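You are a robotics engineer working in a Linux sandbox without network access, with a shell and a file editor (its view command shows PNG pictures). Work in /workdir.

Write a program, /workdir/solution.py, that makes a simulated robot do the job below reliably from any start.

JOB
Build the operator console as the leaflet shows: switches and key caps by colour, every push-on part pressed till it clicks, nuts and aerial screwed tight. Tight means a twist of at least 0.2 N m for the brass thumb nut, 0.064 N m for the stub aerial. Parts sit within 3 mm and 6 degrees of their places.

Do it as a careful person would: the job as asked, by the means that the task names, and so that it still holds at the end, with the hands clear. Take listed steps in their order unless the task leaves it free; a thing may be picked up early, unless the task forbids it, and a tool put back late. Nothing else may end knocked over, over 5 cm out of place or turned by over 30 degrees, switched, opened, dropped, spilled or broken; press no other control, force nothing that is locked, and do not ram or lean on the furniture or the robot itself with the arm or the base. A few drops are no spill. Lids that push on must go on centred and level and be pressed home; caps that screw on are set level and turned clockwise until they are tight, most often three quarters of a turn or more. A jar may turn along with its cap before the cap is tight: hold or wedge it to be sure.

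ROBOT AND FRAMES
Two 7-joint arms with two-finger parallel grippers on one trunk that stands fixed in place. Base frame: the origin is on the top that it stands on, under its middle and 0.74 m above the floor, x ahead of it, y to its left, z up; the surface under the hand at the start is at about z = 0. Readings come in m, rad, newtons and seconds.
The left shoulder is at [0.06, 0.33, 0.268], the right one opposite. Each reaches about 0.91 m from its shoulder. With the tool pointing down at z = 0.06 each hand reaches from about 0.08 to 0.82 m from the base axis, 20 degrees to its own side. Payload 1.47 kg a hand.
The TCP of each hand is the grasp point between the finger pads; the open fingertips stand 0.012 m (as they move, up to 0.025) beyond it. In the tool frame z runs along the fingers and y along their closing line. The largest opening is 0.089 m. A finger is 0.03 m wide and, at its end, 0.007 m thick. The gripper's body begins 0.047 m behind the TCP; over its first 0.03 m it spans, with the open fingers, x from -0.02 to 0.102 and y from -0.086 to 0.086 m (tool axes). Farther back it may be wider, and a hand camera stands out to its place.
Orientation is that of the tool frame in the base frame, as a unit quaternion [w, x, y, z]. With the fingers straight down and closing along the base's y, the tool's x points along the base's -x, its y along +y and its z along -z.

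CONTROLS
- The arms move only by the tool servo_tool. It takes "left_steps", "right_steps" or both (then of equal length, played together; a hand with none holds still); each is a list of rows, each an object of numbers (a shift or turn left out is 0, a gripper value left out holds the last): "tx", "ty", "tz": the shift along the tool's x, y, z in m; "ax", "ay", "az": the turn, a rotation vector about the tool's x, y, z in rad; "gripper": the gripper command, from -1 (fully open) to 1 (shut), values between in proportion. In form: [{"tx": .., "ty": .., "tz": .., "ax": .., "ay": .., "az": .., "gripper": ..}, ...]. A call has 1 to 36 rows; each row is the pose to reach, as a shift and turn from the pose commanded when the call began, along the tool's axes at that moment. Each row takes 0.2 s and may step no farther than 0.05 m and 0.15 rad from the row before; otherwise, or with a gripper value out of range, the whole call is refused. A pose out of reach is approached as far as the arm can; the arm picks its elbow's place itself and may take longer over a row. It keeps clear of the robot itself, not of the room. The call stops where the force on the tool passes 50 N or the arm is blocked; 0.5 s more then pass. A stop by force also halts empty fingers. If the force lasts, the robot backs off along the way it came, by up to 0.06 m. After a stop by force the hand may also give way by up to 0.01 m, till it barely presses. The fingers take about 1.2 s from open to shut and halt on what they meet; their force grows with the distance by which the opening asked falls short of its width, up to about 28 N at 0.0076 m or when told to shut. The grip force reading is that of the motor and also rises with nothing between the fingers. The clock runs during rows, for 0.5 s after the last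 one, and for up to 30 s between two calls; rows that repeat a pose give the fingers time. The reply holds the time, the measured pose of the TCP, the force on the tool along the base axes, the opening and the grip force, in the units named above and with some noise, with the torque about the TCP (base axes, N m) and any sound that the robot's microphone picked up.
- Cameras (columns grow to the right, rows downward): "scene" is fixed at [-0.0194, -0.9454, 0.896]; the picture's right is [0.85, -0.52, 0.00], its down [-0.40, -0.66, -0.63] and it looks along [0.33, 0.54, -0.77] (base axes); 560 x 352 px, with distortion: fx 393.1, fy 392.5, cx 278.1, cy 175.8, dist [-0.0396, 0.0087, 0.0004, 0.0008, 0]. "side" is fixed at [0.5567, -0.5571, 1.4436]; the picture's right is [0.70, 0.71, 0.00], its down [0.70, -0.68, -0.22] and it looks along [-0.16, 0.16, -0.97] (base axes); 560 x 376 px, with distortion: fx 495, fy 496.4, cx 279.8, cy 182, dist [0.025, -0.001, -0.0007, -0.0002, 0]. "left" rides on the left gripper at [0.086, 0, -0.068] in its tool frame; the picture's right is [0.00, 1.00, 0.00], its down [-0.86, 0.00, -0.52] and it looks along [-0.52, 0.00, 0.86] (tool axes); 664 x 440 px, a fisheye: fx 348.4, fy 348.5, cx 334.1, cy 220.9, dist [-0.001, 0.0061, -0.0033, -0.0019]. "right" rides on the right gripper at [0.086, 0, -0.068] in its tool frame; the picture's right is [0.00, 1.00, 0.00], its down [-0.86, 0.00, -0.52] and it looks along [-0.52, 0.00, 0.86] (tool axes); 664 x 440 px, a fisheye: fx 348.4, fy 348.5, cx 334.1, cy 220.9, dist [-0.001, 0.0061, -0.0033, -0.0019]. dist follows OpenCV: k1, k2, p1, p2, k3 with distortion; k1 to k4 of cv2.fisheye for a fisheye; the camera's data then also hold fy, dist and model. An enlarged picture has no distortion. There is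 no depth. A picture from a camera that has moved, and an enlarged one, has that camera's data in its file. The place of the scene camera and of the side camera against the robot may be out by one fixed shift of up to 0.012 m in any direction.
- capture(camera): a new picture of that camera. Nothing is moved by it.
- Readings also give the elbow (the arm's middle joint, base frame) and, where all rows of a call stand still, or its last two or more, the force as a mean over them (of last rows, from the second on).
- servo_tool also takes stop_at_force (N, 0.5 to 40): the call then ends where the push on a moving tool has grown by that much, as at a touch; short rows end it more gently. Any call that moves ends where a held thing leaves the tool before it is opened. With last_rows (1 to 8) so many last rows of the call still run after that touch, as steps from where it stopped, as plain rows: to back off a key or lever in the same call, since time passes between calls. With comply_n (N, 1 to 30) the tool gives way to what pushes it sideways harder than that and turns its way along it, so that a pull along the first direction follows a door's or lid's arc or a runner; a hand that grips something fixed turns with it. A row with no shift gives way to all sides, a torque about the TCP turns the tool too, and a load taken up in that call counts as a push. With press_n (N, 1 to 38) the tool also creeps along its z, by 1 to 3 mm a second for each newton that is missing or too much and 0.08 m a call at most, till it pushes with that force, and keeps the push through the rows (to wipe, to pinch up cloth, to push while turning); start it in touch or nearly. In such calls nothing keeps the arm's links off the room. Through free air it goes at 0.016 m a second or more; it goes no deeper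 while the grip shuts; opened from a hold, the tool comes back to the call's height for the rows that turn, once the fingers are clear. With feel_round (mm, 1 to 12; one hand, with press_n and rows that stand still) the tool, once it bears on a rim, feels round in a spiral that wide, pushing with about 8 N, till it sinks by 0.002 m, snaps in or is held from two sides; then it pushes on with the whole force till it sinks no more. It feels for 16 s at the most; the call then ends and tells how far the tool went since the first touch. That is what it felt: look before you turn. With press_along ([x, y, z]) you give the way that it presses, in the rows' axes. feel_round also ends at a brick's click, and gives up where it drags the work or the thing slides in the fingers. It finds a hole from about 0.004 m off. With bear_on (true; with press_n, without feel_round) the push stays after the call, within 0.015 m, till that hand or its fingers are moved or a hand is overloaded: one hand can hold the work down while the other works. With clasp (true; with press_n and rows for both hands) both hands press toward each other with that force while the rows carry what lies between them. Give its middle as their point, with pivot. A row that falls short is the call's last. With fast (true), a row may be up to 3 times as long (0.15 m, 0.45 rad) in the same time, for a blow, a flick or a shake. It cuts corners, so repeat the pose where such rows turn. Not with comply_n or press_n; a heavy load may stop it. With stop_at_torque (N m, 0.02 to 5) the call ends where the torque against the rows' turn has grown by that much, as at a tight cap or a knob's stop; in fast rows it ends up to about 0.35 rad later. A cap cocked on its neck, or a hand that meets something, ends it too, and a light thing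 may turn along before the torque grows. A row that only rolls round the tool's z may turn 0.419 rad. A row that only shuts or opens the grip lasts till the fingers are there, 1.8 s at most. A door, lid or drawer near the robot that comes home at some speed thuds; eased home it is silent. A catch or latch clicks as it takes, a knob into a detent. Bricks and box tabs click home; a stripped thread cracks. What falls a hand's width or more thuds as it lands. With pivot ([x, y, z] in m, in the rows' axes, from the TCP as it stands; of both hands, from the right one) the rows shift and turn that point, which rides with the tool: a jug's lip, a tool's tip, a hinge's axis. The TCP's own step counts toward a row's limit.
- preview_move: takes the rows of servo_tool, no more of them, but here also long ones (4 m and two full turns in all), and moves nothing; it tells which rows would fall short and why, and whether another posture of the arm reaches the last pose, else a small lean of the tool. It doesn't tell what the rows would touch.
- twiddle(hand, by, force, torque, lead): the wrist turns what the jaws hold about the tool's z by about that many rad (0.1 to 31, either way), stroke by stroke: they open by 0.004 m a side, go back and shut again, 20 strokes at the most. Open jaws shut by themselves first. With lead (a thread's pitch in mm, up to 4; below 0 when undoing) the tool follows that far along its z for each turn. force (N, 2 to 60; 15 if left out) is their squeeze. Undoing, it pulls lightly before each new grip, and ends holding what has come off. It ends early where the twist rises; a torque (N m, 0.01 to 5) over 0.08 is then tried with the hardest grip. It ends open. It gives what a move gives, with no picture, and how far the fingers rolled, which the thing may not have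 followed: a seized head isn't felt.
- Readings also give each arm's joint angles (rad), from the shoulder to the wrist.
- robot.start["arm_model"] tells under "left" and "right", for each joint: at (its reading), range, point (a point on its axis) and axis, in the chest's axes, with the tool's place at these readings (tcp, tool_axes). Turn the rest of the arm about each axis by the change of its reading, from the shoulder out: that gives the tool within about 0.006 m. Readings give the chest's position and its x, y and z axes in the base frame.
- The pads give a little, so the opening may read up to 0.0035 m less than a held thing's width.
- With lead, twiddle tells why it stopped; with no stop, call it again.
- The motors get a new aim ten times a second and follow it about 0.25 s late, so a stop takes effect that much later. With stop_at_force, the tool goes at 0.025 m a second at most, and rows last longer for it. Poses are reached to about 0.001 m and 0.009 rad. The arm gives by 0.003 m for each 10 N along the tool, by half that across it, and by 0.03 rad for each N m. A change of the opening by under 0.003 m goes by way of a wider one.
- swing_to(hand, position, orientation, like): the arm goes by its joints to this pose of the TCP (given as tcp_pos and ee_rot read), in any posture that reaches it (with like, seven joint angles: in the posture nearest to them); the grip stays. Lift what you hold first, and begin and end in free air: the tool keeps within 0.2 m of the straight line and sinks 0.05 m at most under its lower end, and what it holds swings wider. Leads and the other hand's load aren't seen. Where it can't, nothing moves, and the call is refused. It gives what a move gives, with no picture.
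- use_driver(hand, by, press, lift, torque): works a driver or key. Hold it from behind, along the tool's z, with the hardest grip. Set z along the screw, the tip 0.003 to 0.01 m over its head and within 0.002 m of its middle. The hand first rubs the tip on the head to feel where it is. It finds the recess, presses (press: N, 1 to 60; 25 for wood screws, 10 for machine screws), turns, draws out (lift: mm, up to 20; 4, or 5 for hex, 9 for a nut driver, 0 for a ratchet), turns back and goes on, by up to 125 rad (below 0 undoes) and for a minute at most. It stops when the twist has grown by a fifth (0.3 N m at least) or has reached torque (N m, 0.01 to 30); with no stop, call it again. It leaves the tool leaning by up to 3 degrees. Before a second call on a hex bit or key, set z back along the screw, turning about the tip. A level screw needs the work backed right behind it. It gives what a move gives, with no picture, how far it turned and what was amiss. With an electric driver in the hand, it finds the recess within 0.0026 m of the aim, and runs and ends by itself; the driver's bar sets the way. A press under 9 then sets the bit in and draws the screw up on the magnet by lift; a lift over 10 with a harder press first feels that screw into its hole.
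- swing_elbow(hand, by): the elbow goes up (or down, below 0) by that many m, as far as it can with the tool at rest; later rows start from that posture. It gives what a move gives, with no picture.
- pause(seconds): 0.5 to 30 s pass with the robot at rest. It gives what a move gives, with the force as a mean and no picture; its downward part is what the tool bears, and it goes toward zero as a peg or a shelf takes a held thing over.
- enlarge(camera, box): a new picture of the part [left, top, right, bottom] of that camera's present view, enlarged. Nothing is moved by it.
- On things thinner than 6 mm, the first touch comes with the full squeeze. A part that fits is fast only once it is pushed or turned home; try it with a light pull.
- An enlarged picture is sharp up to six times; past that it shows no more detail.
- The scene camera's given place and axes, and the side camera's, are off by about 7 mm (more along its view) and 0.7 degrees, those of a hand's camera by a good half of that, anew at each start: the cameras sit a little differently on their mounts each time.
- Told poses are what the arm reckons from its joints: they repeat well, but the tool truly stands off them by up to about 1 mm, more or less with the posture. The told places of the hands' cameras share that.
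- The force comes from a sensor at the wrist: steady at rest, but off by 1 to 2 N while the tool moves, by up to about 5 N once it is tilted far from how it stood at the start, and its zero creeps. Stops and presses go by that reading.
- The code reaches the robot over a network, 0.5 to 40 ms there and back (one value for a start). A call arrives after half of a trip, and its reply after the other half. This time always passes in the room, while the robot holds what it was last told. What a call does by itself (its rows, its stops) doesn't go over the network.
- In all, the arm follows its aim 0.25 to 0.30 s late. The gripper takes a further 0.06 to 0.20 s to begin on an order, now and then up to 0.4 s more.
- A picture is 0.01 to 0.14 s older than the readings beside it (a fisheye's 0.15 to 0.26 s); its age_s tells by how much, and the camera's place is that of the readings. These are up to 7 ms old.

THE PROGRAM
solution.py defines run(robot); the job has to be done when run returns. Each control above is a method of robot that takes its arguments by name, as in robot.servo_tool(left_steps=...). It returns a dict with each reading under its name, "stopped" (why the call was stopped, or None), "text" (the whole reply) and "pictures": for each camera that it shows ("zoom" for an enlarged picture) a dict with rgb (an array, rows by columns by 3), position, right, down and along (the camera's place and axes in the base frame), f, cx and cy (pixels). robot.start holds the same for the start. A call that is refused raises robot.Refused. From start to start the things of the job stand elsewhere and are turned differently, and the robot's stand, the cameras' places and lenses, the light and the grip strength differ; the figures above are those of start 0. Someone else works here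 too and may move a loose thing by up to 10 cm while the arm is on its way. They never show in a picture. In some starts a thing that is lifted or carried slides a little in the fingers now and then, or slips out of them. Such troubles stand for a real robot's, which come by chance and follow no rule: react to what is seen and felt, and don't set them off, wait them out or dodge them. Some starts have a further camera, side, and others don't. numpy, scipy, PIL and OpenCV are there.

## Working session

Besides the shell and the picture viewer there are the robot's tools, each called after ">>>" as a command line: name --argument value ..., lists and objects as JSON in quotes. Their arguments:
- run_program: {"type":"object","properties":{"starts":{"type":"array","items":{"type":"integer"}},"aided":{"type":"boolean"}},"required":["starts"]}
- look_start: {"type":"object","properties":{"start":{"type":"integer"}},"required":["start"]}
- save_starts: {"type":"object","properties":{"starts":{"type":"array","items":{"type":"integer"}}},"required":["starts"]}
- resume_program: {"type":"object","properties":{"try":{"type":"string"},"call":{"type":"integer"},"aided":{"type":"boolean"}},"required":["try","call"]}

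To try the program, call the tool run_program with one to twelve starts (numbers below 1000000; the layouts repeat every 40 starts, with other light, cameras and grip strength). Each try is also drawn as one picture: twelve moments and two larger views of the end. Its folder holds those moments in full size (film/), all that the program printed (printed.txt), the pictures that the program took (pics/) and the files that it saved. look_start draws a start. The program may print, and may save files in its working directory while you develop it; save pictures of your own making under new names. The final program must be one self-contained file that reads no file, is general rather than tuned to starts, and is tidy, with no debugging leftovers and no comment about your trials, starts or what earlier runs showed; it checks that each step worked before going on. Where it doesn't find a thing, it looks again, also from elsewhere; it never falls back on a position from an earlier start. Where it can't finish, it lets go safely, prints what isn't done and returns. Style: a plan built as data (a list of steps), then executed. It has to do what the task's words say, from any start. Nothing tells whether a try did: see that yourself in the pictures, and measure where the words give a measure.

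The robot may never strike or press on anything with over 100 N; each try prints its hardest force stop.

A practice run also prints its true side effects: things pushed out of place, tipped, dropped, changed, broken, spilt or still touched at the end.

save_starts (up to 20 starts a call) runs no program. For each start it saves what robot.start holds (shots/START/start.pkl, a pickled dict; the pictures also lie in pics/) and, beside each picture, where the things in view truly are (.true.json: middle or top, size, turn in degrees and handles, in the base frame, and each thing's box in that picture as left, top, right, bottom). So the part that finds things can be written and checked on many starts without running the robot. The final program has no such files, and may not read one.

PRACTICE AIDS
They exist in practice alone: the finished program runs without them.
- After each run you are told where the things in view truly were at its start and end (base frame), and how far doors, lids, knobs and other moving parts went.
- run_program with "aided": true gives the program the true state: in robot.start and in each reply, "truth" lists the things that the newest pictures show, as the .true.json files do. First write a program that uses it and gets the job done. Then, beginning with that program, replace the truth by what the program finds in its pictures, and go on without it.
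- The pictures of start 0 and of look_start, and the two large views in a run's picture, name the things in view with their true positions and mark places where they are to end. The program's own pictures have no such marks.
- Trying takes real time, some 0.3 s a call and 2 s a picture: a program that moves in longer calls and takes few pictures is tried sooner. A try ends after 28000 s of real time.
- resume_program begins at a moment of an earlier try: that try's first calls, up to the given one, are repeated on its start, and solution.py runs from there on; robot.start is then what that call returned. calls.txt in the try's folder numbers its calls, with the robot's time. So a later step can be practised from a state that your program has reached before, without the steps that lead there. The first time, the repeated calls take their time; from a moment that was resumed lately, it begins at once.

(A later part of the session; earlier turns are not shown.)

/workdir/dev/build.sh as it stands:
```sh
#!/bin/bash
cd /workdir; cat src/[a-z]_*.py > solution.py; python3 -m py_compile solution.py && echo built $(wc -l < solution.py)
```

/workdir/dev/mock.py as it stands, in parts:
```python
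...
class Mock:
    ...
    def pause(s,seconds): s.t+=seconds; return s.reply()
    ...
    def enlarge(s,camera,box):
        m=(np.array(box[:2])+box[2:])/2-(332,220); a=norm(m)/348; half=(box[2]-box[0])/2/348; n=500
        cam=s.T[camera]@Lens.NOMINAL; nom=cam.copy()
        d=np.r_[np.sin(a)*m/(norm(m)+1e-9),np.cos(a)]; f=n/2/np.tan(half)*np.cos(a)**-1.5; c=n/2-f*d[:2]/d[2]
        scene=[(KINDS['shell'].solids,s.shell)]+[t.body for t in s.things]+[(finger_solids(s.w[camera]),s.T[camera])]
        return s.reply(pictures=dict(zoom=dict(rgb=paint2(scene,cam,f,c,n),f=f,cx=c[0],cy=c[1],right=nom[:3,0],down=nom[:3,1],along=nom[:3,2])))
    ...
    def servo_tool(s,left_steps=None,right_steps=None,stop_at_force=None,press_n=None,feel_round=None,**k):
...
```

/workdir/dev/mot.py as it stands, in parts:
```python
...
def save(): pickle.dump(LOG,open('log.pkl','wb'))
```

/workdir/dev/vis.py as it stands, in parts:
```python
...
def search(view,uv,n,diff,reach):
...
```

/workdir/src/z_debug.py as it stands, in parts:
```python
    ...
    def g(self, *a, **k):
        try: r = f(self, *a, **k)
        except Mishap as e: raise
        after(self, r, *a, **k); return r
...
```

```bash
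cd /workdir; awk '/===== board/{f=1} f' runs/018_start28/log.txt | grep -v "] elbow" | cut -c1-230 | head -75
```

```text
[282/532] ===== board call 223
[290/543] deck 0.81 [-0.4, 0.1, 0.0]mm [0, 0, -1]mrad
[290/543] guide 0.80 [-0.0, -0.0, 0.0]mm [0, 0, 0]mrad v34
[296/554] measured board(0.177,-0.551,-72;0.89) moved [0.4, 0.6] v35
[308/570] MISHAP the fingers did not close on the board
[317/584] deck 0.81 [-0.0, -0.3, 0.0]mm [0, 0, 0]mrad
[317/584] guide 0.80 [0.0, 0.0, 0.0]mm [0, 0, 0]mrad v36
[324/598] MISHAP the board is no longer where it was
[328/607] observe [0.162, -0.55] v38
[328/616] fallen board(0.209,-0.464,-74;0.82)[0. 0. 0.] board(0.209,-0.464,-74;0.82)[ 0.     0.004 -0.002] board(0.209,-0.464,-74;0.79)[ 0.     0.003 -0.002] v38
[340/633] deck 0.77 [0.1, 0.3, 0.0]mm [0, 0, 0]mrad
[340/633] guide 0.80 [0.0, -0.0, 0.0]mm [0, 0, 0]mrad v39
[345/640] measured board(0.209,-0.464,-74;0.89) moved [0.3, -0.0] v40
[356/661] held 0.87 [0.289, -0.22, -2.49] free 0.92 [0.7, -0.0, 0.6]mm [3, 0, 0]mrad v41
[358/663] picked right w 0.02 gf 28.00 [0.23, -0.46, 0.1, 1.86, -0.25] q [-0.6, -0.5, -0.2, 2.9, 0.1, 1.0, 0.5]
[363/673] held 0.84 [0.111, -0.15, 3.244] free 0.87 [0.5, 0.2, 0.6]mm [3, 0, 3]mrad v42
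[368/682] over 13.40 [-1.1, -0.3] F [1, 0, -1]
[371/685] touch -0.60 [0.4, 0.3] F [0, 0, -1]
[373/688] press -0.60 [0.6, 0.3] F [-2, 0, 6]
[377/698] after 0.91 [0.3, 0.7, 0.4]mm [0, -2, 0]mrad v43
[377/698] ===== encoder call 303
[385/709] measured encoder(0.484,-0.663,57;0.54) moved [0.9, -0.2] v44
[395/723] held 0.64 [0.467, 0.035, -8.169] free 0.64 [-0.7, 0.3, 1.8]mm [13, -17, -3]mrad v45
[396/725] picked right w 0.0192 gf 28.20 [0.48, -0.66, 0.1, 0.99, 0.0] q [-0.7, 0.4, 0.0, 1.9, 0.0, 0.8, 1.5]
[403/738] held 0.71 [0.461, -0.042, -5.081] free 0.72 [-1.2, -0.1, 1.6]mm [1, -9, -30]mrad v46
[403/738] deck 0.93 [0.7, 0.4, 0.0]mm [0, 0, 0]mrad
[403/739] guide 0.93 [-0.0, 0.0, 0.0]mm [0, 0, 0]mrad v46
[403/739] held 0.76 [0.059, 0.006, -8.325] free 0.73 [-1.5, -0.1, 1.6]mm [1, -10, -35]mrad v46
[407/745] over 6.20 [0.2, -0.4] F [0, 1, 0]
[409/749] touch 0.30 [-0.4, 0.5] F [0, 1, -1] ['heard: snap']
[414/757] deck 0.94 [-0.2, 0.0, 0.0]mm [0, 0, 1]mrad
[414/757] guide 0.94 [0.0, 0.0, 0.0]mm [0, 0, 0]mrad v47
[414/757] after 0.87 [0.0, 0.1, 0.0]mm [0, 0, 3]mrad v47
[414/757] ===== joystick call 334
[421/769] measured joystick(0.468,0.028,43;0.76) moved [-0.3, -0.7] v48
[432/787] held 0.87 [0.509, 0.113, 7.266] free 0.89 [0.5, -0.1, -0.2]mm [-9, 13, 1]mrad v49
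[433/789] picked right w 0.028 gf 27.90 [0.47, 0.03, 0.1, -2.38, 0.0] q [0.4, 0.4, 0.4, 1.9, -0.2, 0.8, 0.1]
[437/799] held 0.83 [0.003, 0.012, 0.3] free 0.85 [-0.5, -0.1, 0.6]mm [-3, -1, 1]mrad v50
[437/799] deck 0.87 [-0.5, 0.6, 0.0]mm [0, 0, -1]mrad
[437/799] guide 0.87 [-0.0, -0.0, 0.0]mm [0, 0, 0]mrad v50
[437/799] held 0.87 [-0.254, -0.058, 1.75] free 0.86 [-0.5, -0.2, 0.3]mm [-4, 0, 1]mrad v50
[439/801] over 6.30 [-0.0, -0.3] F [0, 0, -1]
[441/805] touch 0.70 [-0.2, -0.3] F [0, 0, 0]
[442/808] press -0.30 [-0.4, -0.2] F [-6, -1, 7] ['heard: snap']
[448/820] deck 0.88 [0.1, 0.3, 0.0]mm [0, 0, -1]mrad
[448/820] guide 0.88 [-0.0, -0.0, 0.0]mm [0, 0, 0]mrad v51
[448/820] after 0.81 [0.0, -0.1, 0.3]mm [0, 0, -2]mrad v51
[448/820] ===== red switch call 364
[455/834] measured red switch(0.436,-0.374,2;0.86) moved [1.0, 0.4] v52
[463/846] held 0.29 [0.521, 0.048, 0.09] free 0.27 [-1.4, 0.3, 2.3]mm [-70, 17, -36]mrad v53
[464/849] picked right w 0.0148 gf 27.20 [0.44, -0.37, 0.1, 1.61, -0.0] q [-0.2, -0.1, 0.1, 2.6, 0.0, 0.7, 1.4]
[470/863] held 0.37 [0.015, -0.015, -0.916] free 0.44 [0.1, 0.4, -0.7]mm [-13, 86, 10]mrad v54
[470/863] deck 0.95 [0.1, -0.5, 0.0]mm [0, 0, 1]mrad
[470/863] guide 0.95 [-0.0, -0.0, -0.0]mm [0, 0, 0]mrad v54
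[470/863] held 0.39 [-0.287, -0.024, -1.352] free 0.44 [-0.1, 0.5, -0.9]mm [-3, 92, 16]mrad v54
[475/871] over 5.80 [0.5, 0.5] F [0, 1, -1]
[476/876] touch -0.10 [-0.7, -0.5] F [0, 1, 0] ['heard: snap']
[481/885] deck 0.93 [0.2, -0.4, 0.0]mm [0, 0, 4]mrad
[481/885] guide 0.93 [-0.0, -0.0, 0.0]mm [0, 0, 0]mrad v55
[481/885] after 0.87 [0.1, 0.0, 0.3]mm [0, 0, -10]mrad v55
[481/885] ===== blue switch call 393
[487/897] measured blue switch(0.447,-0.554,25;0.80) moved [1.0, -0.0] v56
[498/915] held 0.43 [0.922, 0.067, -0.043] free 0.37 [-4.8, -1.2, 6.9]mm [-105, 57, -35]mrad v57
[500/917] picked right w 0.0148 gf 27.50 [0.45, -0.55, 0.1, 2.0, 0.0] q [-0.3, 0.1, -0.2, 2.3, 0.0, 0.7, 0.6]
[506/933] held 0.57 [-0.089, 0.139, 4.05] free 0.57 [-0.6, 0.3, -0.0]mm [-28, 72, -6]mrad v58
[506/933] deck 0.93 [0.1, -0.0, 0.0]mm [0, 0, -1]mrad
[506/933] guide 0.93 [-0.0, 0.0, 0.0]mm [0, 0, 0]mrad v58
[506/933] held 0.61 [-0.308, 0.561, 5.96] free 0.56 [-0.7, 0.4, -0.1]mm [-26, 73, -5]mrad v58
[510/944] over 6.10 [-0.1, -0.1] F [0, 1, -1]
[512/948] touch -0.50 [-0.2, -0.2] F [0, 1, 0] ['heard: snap']
[517/961] deck 0.07885 [1.5, 0.6, 0.0]mm [0, 0, 14]mrad
[517/961] after 0.26 [0.2, 0.0, -3.8]mm [0, 0, -2]mrad v59
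[525/976] observe [0.291, -0.249] v60
[525/976] deck 0.27 [0.6, -3.1, 0.0]mm [0, 0, -34]mrad
[525/976] after 0.20 [-0.0, 0.1, 0.3]mm [0, 0, -1]mrad v60
```

```bash
cd /workdir; grep survey runs/018_start20/log.txt; awk '/===== aerial/{f=1} f' runs/018_start20/log.txt | grep -v "] elbow" | cut -c1-230 | head -40
```

```text
[149/379] survey ball(0.610,0.436,0;0.31) board(0.202,-0.230,-2;0.76) plate(0.276,0.308,-115;0.72) leaflet(0.597,-0.067,-101;0.65) encoder(0.134,-0.066,20;0.55) green cap(0.332,-0.272,0;0.95) yellow switch(0.353,-0.177,80;0.85) green switch(0.383,-0.307,47;0.89) red switch(0.383,-0.255,43;0.88) blue cap(0.421,-0.214,-0;0.96) red cap(0.362,-0.374,0;0.92) grip(0.537,-0.344,0;0.87) knob(0.210,-0.459,-0;0.93) blue switch(0.431,-0.433,-1;0.81) motor(0.152,-0.012,0;0.64) nut(0.546,0.205,-0;0.87) battery(0.477,0.222,89;0.89) joystick(0.593,0.283,32;0.64) motor(0.605,0.351,0;0.61) nut(0.455,0.402,0;0.86) yellow cap(0.467,-0.488,0;0.92) aerial(0.580,-0.343,0;0.88)
[1506/2638] ===== aerial call 890
[1514/2649] measured aerial(0.580,-0.343,0;0.82) moved [-0.4, -0.0] v112
[1526/2661] held 0.81 [0.127, 0.253, -0.0] free 0.86 [-0.1, 0.2, 0.2]mm [-3, 13, 0]mrad v113
[1527/2663] picked right w 0.0184 gf 27.80 [0.58, -0.34, 0.11, 2.36, 0.0] q [-0.1, 0.3, 0.0, 2.0, -0.0, 0.8, 0.8]
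[1536/2676] held 0.74 [0.579, -0.015, -0.0] free 0.73 [-0.8, -0.1, -0.4]mm [-4, 51, 0]mrad v114
[1536/2676] deck 0.69 [0.8, -0.4, 0.0]mm [0, 0, -1]mrad
[1536/2676] guide 0.54 [-0.8, 0.5, -0.0]mm [0, 0, 1]mrad v114
[1536/2676] held 0.71 [0.707, 0.078, -0.0] free 0.70 [-0.7, 0.0, -0.4]mm [-2, 49, 0]mrad v114
[1540/2681] over 9.60 [-0.6, -0.3] F [1, 0, 0]
[1542/2685] touch 3.30 [-0.3, -0.1] F [1, 0, 1]
[1544/2688] press 3.30 [-0.3, -0.1] F [0, 0, 4]
[1607/2791] turn -0.80 [0.1, 0.2] F [1, 0, 1] ['fingers rolled: 18.326']
[1629/2840] turn -1.30 [0.5, 0.2] F [1, 0, 1] ['fingers rolled: 0.175', 'stopped: the twist at the wrist rose to the torque asked for']
[1631/2847] deck 0.98 [0.6, -1.0, -0.0]mm [0, 0, 0]mrad
[1631/2847] guide 0.35 [1.6, -1.8, 0.0]mm [0, 0, -1]mrad v115
[1631/2847] after 0.81 [-0.5, -0.3, -3.3]mm [0, 0, 0]mrad v115
[1637/2858] observe [0.428, -0.075] v116
[1637/2858] deck 0.89 [-1.9, 2.4, 0.0]mm [0, 0, 1]mrad
[1637/2858] guide 0.71 [0.1, 0.0, 0.0]mm [0, 0, 0]mrad v116
[1637/2858] after 0 [0.0, 0.0, 0.0]mm [0, 0, 0]mrad v116
[1637/2858] MISHAP the aerial is no longer where it was
[1641/2867] observe [0.446, -0.097] v117
[1641/2879] comb lying aerial(0.354,-0.019,z34,-89;0.25) lying aerial(0.424,-0.121,89;0.23) lying aerial(0.424,-0.121,89;0.23) lying aerial(0.424,-0.121,89;0.23) lying aerial(0.424,-0.121,89;0.23) lying aerial(0.424,0.082,-94;0.23
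[1641/2880] picked NONE
[1656/2896] observe [0.354, -0.019] v118
[1659/2901] observe [0.261, -0.121] v119
[1659/2914] comb aerial(0.429,-0.075,z22,0;0.69) lying aerial(0.442,-0.070,z22,-162;0.46) lying aerial(0.377,-0.151,178;-0.04) lying aerial(0.377,-0.151,178;-0.04) lying aerial(0.377,-0.151,178;-0.04) lying aerial(0.247,-0.101,91;
[1687/2941] MISHAP the aerial is no longer where it was
[1701/2956] observe [0.419, -0.089] v121
[1701/2968] comb lying aerial(0.424,0.012,93;0.26) lying aerial(0.424,-0.122,91;0.24) lying aerial(0.424,-0.122,91;0.24) aerial(0.423,0.081,0;0.23) aerial(0.425,-0.131,-0;0.22) lying aerial(0.422,0.084,-88;0.20) v121
[1701/2969] picked NONE
[1726/2990] observe [0.424, 0.012] v122
[1726/2991] picked NONE
[1736/3002] observe [0.422, -0.017] v123
[1736/3002] picked NONE
[1747/3016] observe [0.424, 0.013] v124
[1758/3031] observe [0.215, -0.157] v125
[1758/3043] comb lying aerial(0.129,-0.315,-60;0.06) lying aerial(0.250,-0.114,90;-0.00) lying aerial(0.250,-0.112,90;-0.00) lying aerial(0.250,0.041,-90;-0.01) lying aerial(0.324,-0.153,-0;-0.01) lying aerial(0.324,-0.153,-0;-0.0
[1784/3071] observe [0.228, 0.099] v126
[1784/3084] comb lying aerial(0.033,0.032,-31;0.22) lying aerial(0.033,0.041,153;0.15) aerial(0.331,-0.033,z48,0;0.11) lying aerial(0.247,0.036,-90;-0.00) lying aerial(0.247,-0.040,-90;-0.00) aerial(0.305,0.064,z74,0;-0.06) v126
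```

```bash
cd /workdir/dev; RAW=1 python3 view.py 018_start28 58 59 60 57; cat > t_after.py <<'EOF'
import re,sys,glob,collections,numpy as np
S=collections.defaultdict(list)
for f in sorted(sum((glob.glob(f'/workdir/runs/{r}_*/log.txt') for r in sys.argv[1:]),[])):
    part=None;g=None
    for l in open(f):
        if m:=re.search(r'===== (.*) call',l): part=m[1].split()[-1]; g=(np.nan,)*4
        if m:=re.search(r'\] guide (\S+) \[(\S+), (\S+), (\S+)\]mm',l): g=tuple(map(float,m.groups()))
        if m:=re.search(r'\] after (\S+) \[(\S+), (\S+), (\S+)\]mm',l): S[part].append((*map(float,m.groups()),g[0],np.hypot(g[1],g[2])))
np.set_printoptions(precision=2,suppress=True,linewidth=200)
for p,v in S.items():
    v=np.array(v); print(p,len(v),'agree',np.percentile(v[:,0],[0,10,50]),'xy',np.percentile(np.hypot(v[:,1],v[:,2]),[50,90,100]),'z',np.percentile(v[:,3],[0,10,50,90,100]),'guide',np.nanpercentile(v[:,4],[0,50]),np.nanpercentile(v[:,5],[50,100]))
EOF
python3 t_after.py 018 2>/dev/null
```

```text
motor 23 agree [0.8  0.83 0.9 ] xy [0.  0.1 0.1] z [-0.2  0.   0.1  0.1  0.1] guide [0.71 0.8 ] [0. 0.]
battery 12 agree [0.86 0.94 0.96] xy [0.45 0.6  0.76] z [-1.   -0.99 -0.8   0.41  3.2 ] guide [0.5  0.63] [0. 0.]
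board 10 agree [0.79 0.8  0.83] xy [0.65 0.81 1.28] z [-0.1   0.08  0.15  0.31  0.4 ] guide [0.72 0.81] [0. 0.]
encoder 10 agree [0.79 0.81 0.86] xy [0.  0.1 0.1] z [-0.1 -0.1 -0.1  0.   0. ] guide [0.85 0.89] [0. 0.]
joystick 10 agree [0.73 0.74 0.83] xy [0.1  0.1  0.14] z [0.   0.09 0.3  0.41 0.5 ] guide [0.81 0.89] [0. 0.]
switch 39 agree [0.2  0.75 0.85] xy [0.1 0.1 0.2] z [-3.8   0.1   0.2   0.32  0.4 ] guide [0.77 0.89] [0. 0.]
plate 9 agree [0.94 0.95 0.96] xy [0.63 0.86 1.08] z [0.2  0.2  0.3  0.52 0.6 ] guide [0.75 0.79] [0.82 1.12]
nut 18 agree [0.69 0.75 0.84] xy [0.31 0.79 1.08] z [-1.6  -1.04 -0.2   0.46  0.8 ] guide [0.   0.73] [0.14 0.9 ]
cap 36 agree [0.67 0.78 0.88] xy [0.6  0.91 1.3 ] z [-2.  -1.4 -0.6  0.3  1.9] guide [0. 0.] [0. 0.]
knob 9 agree [0.86 0.86 0.87] xy [0.22 0.39 0.73] z [-2.1  -1.46 -1.2  -0.48  0.  ] guide [0. 0.] [0. 0.]
grip 9 agree [0.94 0.96 0.98] xy [0.63 0.96 1.  ] z [-1.1  -0.94 -0.5   0.12  0.2 ] guide [0. 0.] [0. 0.]
aerial 10 agree [0.   0.73 0.95] xy [0.17 0.34 0.58] z [-3.3  -0.33  0.1   0.52  0.7 ] guide [0.35 0.74] [0.61 2.41]
```

View /workdir/tmp/view.png

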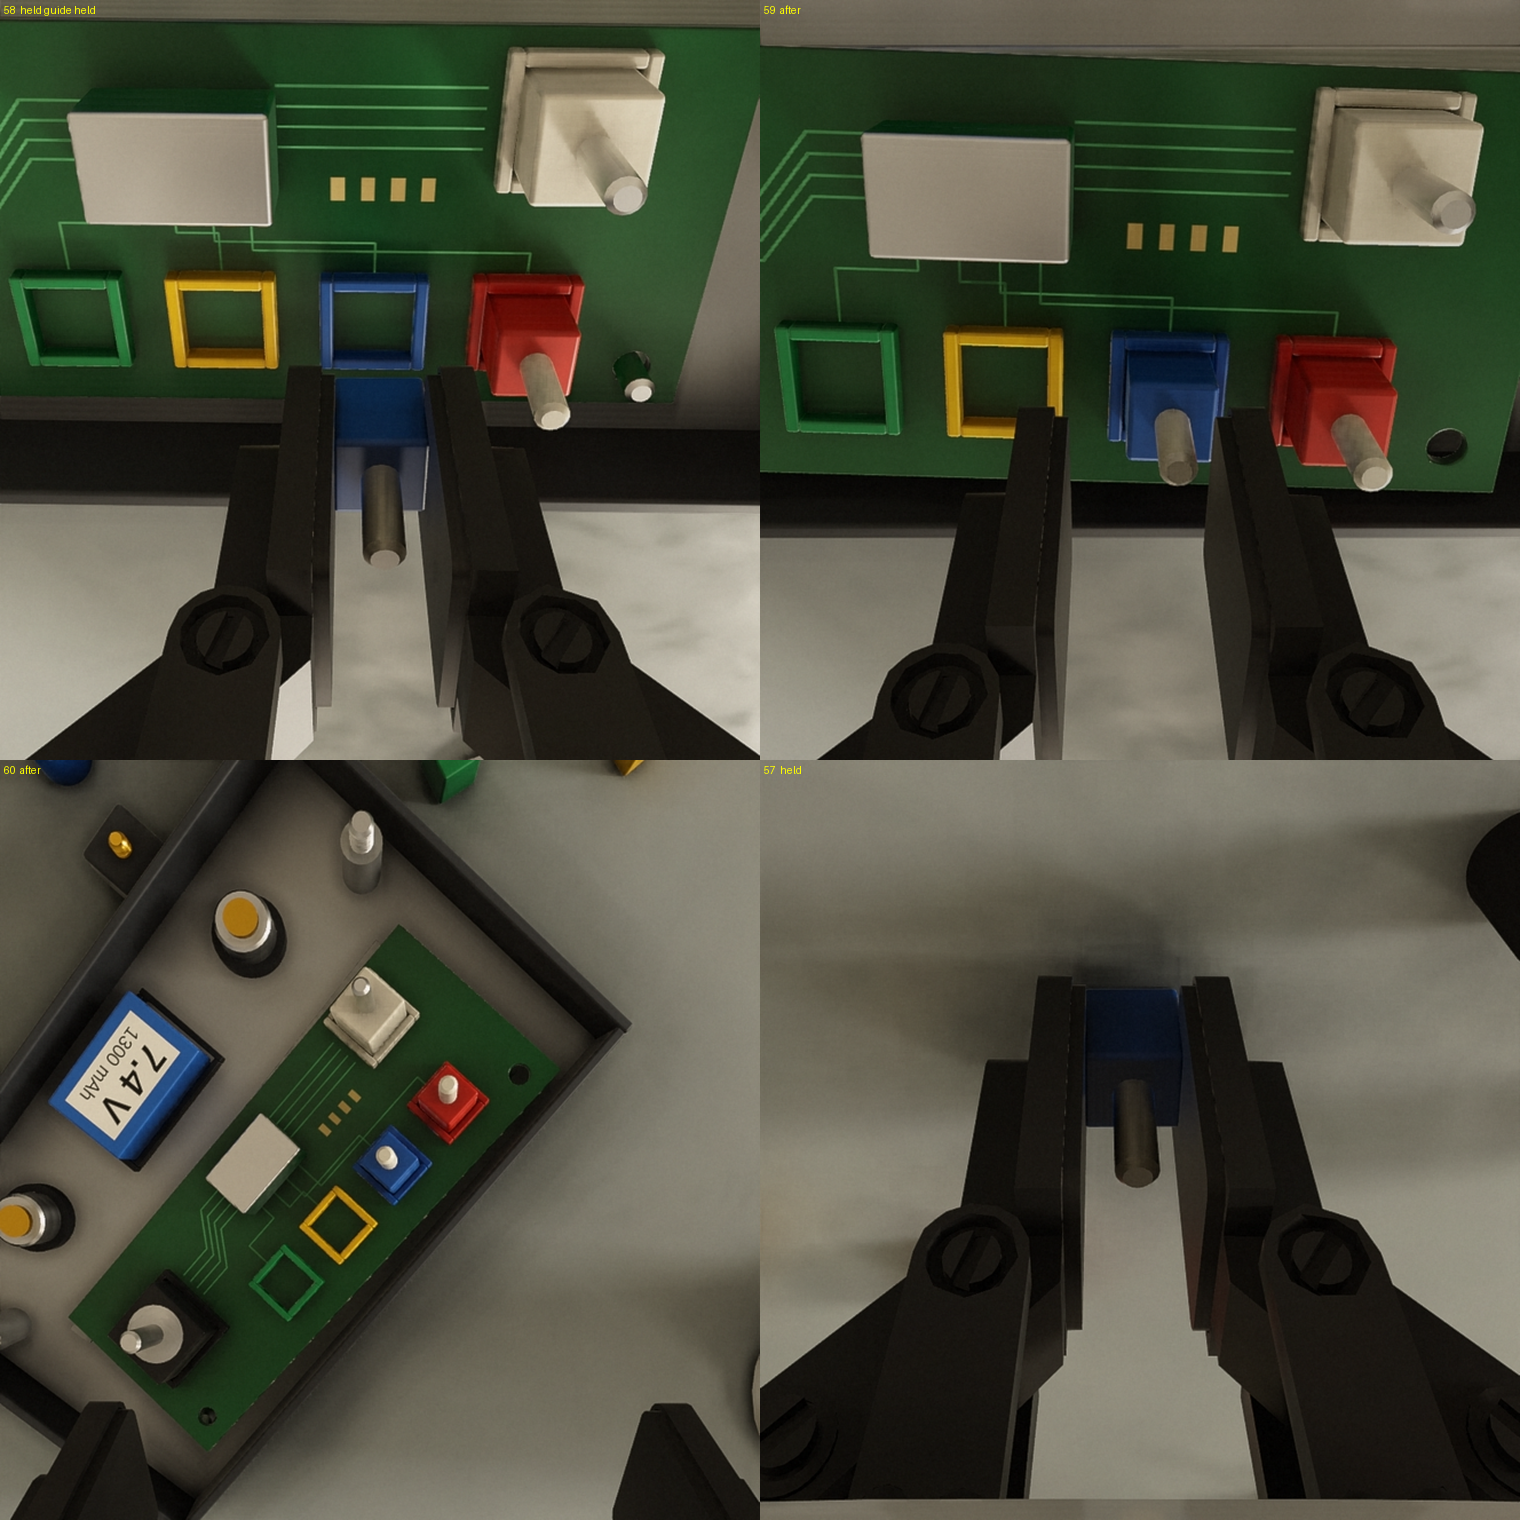

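```bash
cd /workdir/runs/018_start28; ls; sed -n 408,424p calls.txt | cut -c1-330; grep -n "" log.txt | grep -A3 -B3 "512/948" | cut -c1-200
```

```text
calls.txt
film
film.png
log.pkl
log.txt
pics
printed.txt
solution.py
v
408 498.2 s enlarge
409 499.8 s servo_tool
410 499.9 s preview_move
411 502.4 s servo_tool
412 503.2 s servo_tool
413 504.1 s servo_tool
414 504.9 s servo_tool
415 505.9 s pause
416 505.9 s enlarge
417 507.6 s servo_tool
418 508.5 s servo_tool
419 509.5 s servo_tool
420 510.4 s servo_tool
421 512.5 s servo_tool
422 513.5 s servo_tool
423 514.4 s servo_tool
424 516.0 s servo_tool
133:[506/933] guide 0.93 [-0.0, 0.0, 0.0]mm [0, 0, 0]mrad v58
134:[506/933] held 0.61 [-0.308, 0.561, 5.96] free 0.56 [-0.7, 0.4, -0.1]mm [-26, 73, -5]mrad v58
135:[510/944] over 6.10 [-0.1, -0.1] F [0, 1, -1]
136:[512/948] touch -0.50 [-0.2, -0.2] F [0, 1, 0] ['heard: snap']
137:[517/961] deck 0.07885 [1.5, 0.6, 0.0]mm [0, 0, 14]mrad
138:[517/961] after 0.26 [0.2, 0.0, -3.8]mm [0, 0, -2]mrad v59
139:[522/968] elbow right [-1.0, 0.7] [-0.8, 0.3] [0.5, 0.0, 0.4] 
```

```bash
cd /workdir; cat > solution.py <<'EOF'
import numpy as np, cv2
def run(robot):
    def show(tag, r): print(tag, np.round(np.array(r['right_tcp_pos'])*1000,1), r['right_ft_force'], r['right_ft_torque'], r['right_gripper_width'], r['right_grasp_force'], r['stopped'] or '')
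    show('start', robot.start)
    def pic(n):
        p = robot.enlarge(camera='right', box=[234, 190, 434, 390])['pictures']['zoom']; cv2.imwrite(f'z{n}.png', p['rgb'][:, :, ::-1])
    show('pause', robot.pause(seconds=0.5)); pic(0)
    for i in range(8):
        show(i, robot.servo_tool(right_steps=[dict(tz=-0.003), dict(tz=-0.003)]))
        if i in (1, 3, 6): pic(i)
EOF
```

```text
(no output)
```

>>> resume_program --try "018_start28" --call 423

```text
start 28: the program ran to its end; ended at 523 s after 13 calls; force stops 0; side effects: none; picture: runs/019_start28/film.png
truly, at the start (base frame, m): battery pack middle [0.425, 0.201, 0.01], turned 168.0 degrees; circuit board middle [0.178, -0.551, 0.009], turned -72.0 degrees; face plate middle [0.231, 0.123, 0.009], turned -98.0 degrees; rumble motor middle [0.497, -0.207, 0.011], turned -69.0 degrees; brass thumb nut middle [0.61, 0.123, 0.008], turned 140.0 degrees; rumble motor middle [0.405, 0.071, 0.011], turned -13.0 degrees; brass thumb nut middle [0.479, 0.11, 0.008], turned -107.0 degrees; joystick module middle [0.469, 0.028, 0.018], turned 43.0 degrees; joystick grip middle [0.337, -0.586, 0.019], turned -114.0 degrees; encoder module middle [0.484, -0.663, 0.017], turned 57.0 degrees; speed knob middle [0.437, -0.677, 0.008], turned -25.0 degrees; green key switch middle [0.365, -0.376, 0.016], turned -109.0 degrees; green key cap middle [0.503, -0.35, 0.007], turned -80.0 degrees; yellow key switch middle [0.321, -0.427, 0.016], turned -101.0 degrees; yellow key cap middle [0.503, -0.471, 0.007], turned -12.0 degrees; blue key switch middle [0.447, -0.554, 0.016], turned -156.0 degrees
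truly, at the end (base frame, m): battery pack middle [0.383, -0.215, 0.018], turned 90.0 degrees; circuit board middle [0.309, -0.216, 0.019], turned -90.0 degrees; face plate middle [0.231, 0.123, 0.009], turned -98.0 degrees; rumble motor middle [0.382, -0.147, 0.019], turned 7.0 degrees; brass thumb nut middle [0.61, 0.123, 0.008], turned 140.0 degrees; rumble motor middle [0.382, -0.283, 0.019], turned -59.0 degrees; brass thumb nut middle [0.479, 0.11, 0.008], turned -107.0 degrees; joystick module middle [0.313, -0.144, 0.031], turned 0.0 degrees; joystick grip middle [0.337, -0.586, 0.019], turned -114.0 degrees; encoder module middle [0.333, -0.284, 0.03], turned -179.0 degrees; speed knob middle [0.437, -0.677, 0.008], turned -25.0 degrees; green key switch middle [0.365, -0.376, 0.016], turned -109.0 degrees; green key cap middle [0.503, -0.35, 0.007], turned -80.0 degrees; yellow key switch middle [0.321, -0.427, 0.016], turned -101.0 degrees; yellow key cap middle [0.503, -0.471, 0.007], turned -12.0 degrees; blue key switch middle [0.291, -0.25, 0.029], turned -90.0 degrees
start [ 290.7 -248.8   43.6] [-0.1, 2.7, -0.3] [-0.02, 0.07, -0.02] 0.0208 0.0 
pause [ 290.7 -248.9   43.6] [-0.2, 2.7, -0.4] [-0.02, 0.01, -0.02] 0.0208 0.1 
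0 [ 290.4 -248.6   46.1] [-0.5, 2.4, -1.8] [-0.01, 0.01, -0.02] 0.0208 0.0 
1 [ 291.5 -248.9   49.3] [0.1, 0.3, -0.7] [-0.04, 0.01, -0.01] 0.0208 0.1 
2 [ 290.7 -248.9   52.4] [-0.1, 0.5, -0.8] [-0.06, -0.01, 0.0] 0.0208 0.1 
3 [ 290.3 -249.2   55.5] [0.3, 0.4, -0.9] [-0.05, 0.06, -0.01] 0.0208 0.2 
4 [ 290.7 -248.2   58.7] [-0.1, 0.2, -1.0] [-0.02, -0.01, -0.01] 0.0208 0.1 
5 [ 291.5 -248.8   61.6] [0.1, 0.4, -1.0] [-0.05, 0.02, 0.0] 0.0208 0.2 
6 [ 291.1 -249.    64.7] [0.3, 0.4, -0.6] [-0.05, 0.05, -0.01] 0.0208 0.1 
7 [ 290.9 -248.8   68. ] [0.2, 0.7, -0.7] [-0.09, 0.04, -0.01] 0.0208 0.0
```

```bash
cd /workdir; python3 -c "
from PIL import Image
ims=[Image.open(f'runs/019_start28/z{i}.png').resize((700,700)) for i in (0,3)]
S=Image.new('RGB',(1400,700))
for k,i in enumerate(ims): S.paste(i,(700*k,0))
S.save('tmp/a.png')"; dev/build.sh; for s in 25 31; do grep -B12 -A8 "was stopped" runs/018_start$s/log.txt | grep -v "] deck\|] guide" | cut -c1-220; echo; done
```

```text
built 1783
[723/1317] picked NONE
[724/1319] preview right hand would fall short: row 3, 4 (row 3: the arm would meet the other arm; short by 0.021 m and 0.0 rad; another posture of the arm reaches the last pose)
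[724/1321] preview right hand would fall short: row 3, 4 (row 3: the arm would meet the other arm; short by 0.022 m and 0.0 rad; another posture of the arm reaches the last pose)
[724/1322] preview right hand would fall short: row 3, 4 (row 3: the arm would meet the other arm; short by 0.02 m and 0.0 rad; another posture of the arm reaches the last pose)
[724/1322] no way right [0.218, 0.292, 0.155, -1.493, 0.0]
[724/1324] preview right hand would fall short: row 3, 4 (row 3: the arm would meet the other arm; short by 0.015 m and 0.017 rad; another posture of the arm reaches the last pose)
[724/1325] preview right hand would fall short: row 3, 4 (row 3: the arm would meet the other arm; short by 0.014 m and 0.017 rad; another posture of the arm reaches the last pose)
[724/1326] preview right hand would fall short: row 4, 5 (row 4: the arm would meet the other arm; short by 0.015 m and 0.017 rad; another posture of the arm reaches the last pose)
[724/1326] no way right [0.218, 0.286, 0.157, -1.493, 0.25]
[730/1333] elbow right [0.4, 0.6] [0.4, 0.2] [0.1, 0.1, 0.4] 
[731/1337] measured plate(0.212,0.291,-86;1.00) moved [0.6, -0.2] v75
[742/1359] held 0.90 [0.007, -0.194, -2.514] free 0.90 [0.1, -0.2, -0.2]mm [3, 2, -2]mrad v76
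[745/1364] MISHAP the right hand was stopped on its way
[752/1381] no way right [0.277, 0.274, 0.099, -1.51, 0.5]
[761/1397] set down plate(0.270,0.315,-87;1.00)
[773/1416] measured plate(0.269,0.317,-86;1.00) moved [-0.6, 2.0] v78
[784/1434] held 0.89 [0.208, -0.202, -0.837] free 0.89 [0.2, -0.2, 0.1]mm [5, 0, 0]mrad v79
[786/1439] picked right w 0.0281 gf 28.10 [0.28, 0.32, 0.1, -1.51, 0.0] q [1.2, 0.9, 0.2, 1.1, -0.1, 1.2, -0.3]
[790/1449] held 0.87 [-0.014, 0.005, 0.539] free 0.87 [-0.0, 0.0, 0.1]mm [5, 0, 1]mrad v80

[549/1054] held 0.53 [-0.551, 0.369, -1.23] free 0.45 [-6.3, 0.7, 4.3]mm [15, 178, 2]mrad v61
[554/1059] over 5.80 [-0.1, -0.6] F [0, 0, 0]
[556/1063] touch -0.30 [-0.1, -0.3] F [-1, -1, -1] ['heard: snap']
[560/1070] after 0.87 [-0.0, -0.0, 0.4]mm [0, 0, -5]mrad v62
[560/1070] ===== plate call 436
[580/1091] elbow right [1.0, 0.8] [0.8, 0.2] [6.4, 0.0, 5.4] 
[581/1093] measured plate(0.232,0.326,89;0.99) moved [-0.7, 0.5] v64
[586/1097] MISHAP the right hand was stopped on its way
[606/1115] elbow right [0.8, 0.3] [0.8, 0.3] [0.2, -0.1, 0.2] 
[607/1118] measured plate(0.232,0.326,89;1.00) moved [0.2, 0.0] v66
[618/1135] held 0.75 [-0.114, -0.071, 5.42] free 0.89 [-0.1, -0.1, -0.2]mm [-2, 10, 0]mrad v67
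[620/1138] picked right w 0.0281 gf 27.90 [0.23, 0.33, 0.1, -1.59, 0.0] q [1.0, 0.9, 0.5, 1.1, -0.4, 1.2, -0.0]
[629/1152] held 0.79 [0.081, 0.003, -1.41] free 0.85 [0.1, -0.0, -0.1]mm [-2, 8, -5]mrad v68
[630/1154] over 20.80 [0.0, 0.0] F [0, 0, -4]
```

View /workdir/tmp/a.png

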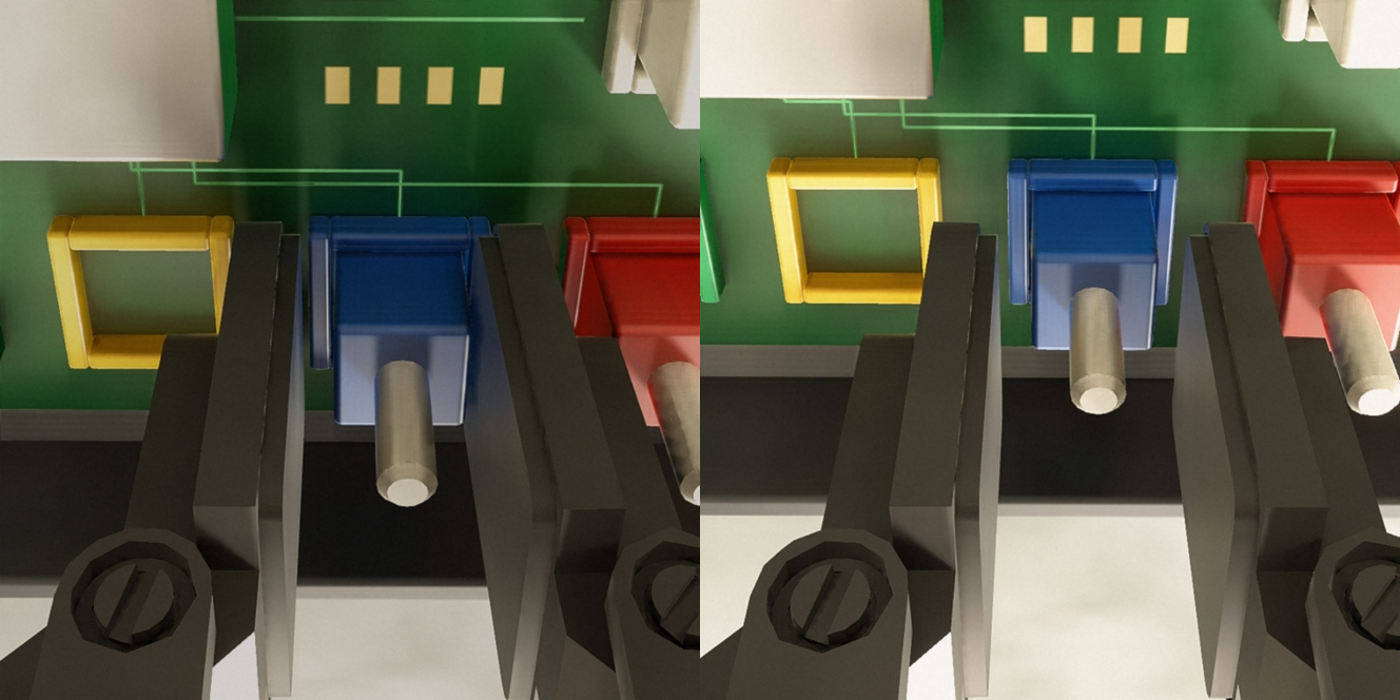

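```bash
cd /workdir/dev; python3 view.py 018_start20 114 115 116 119
```

```text
(no output)
```

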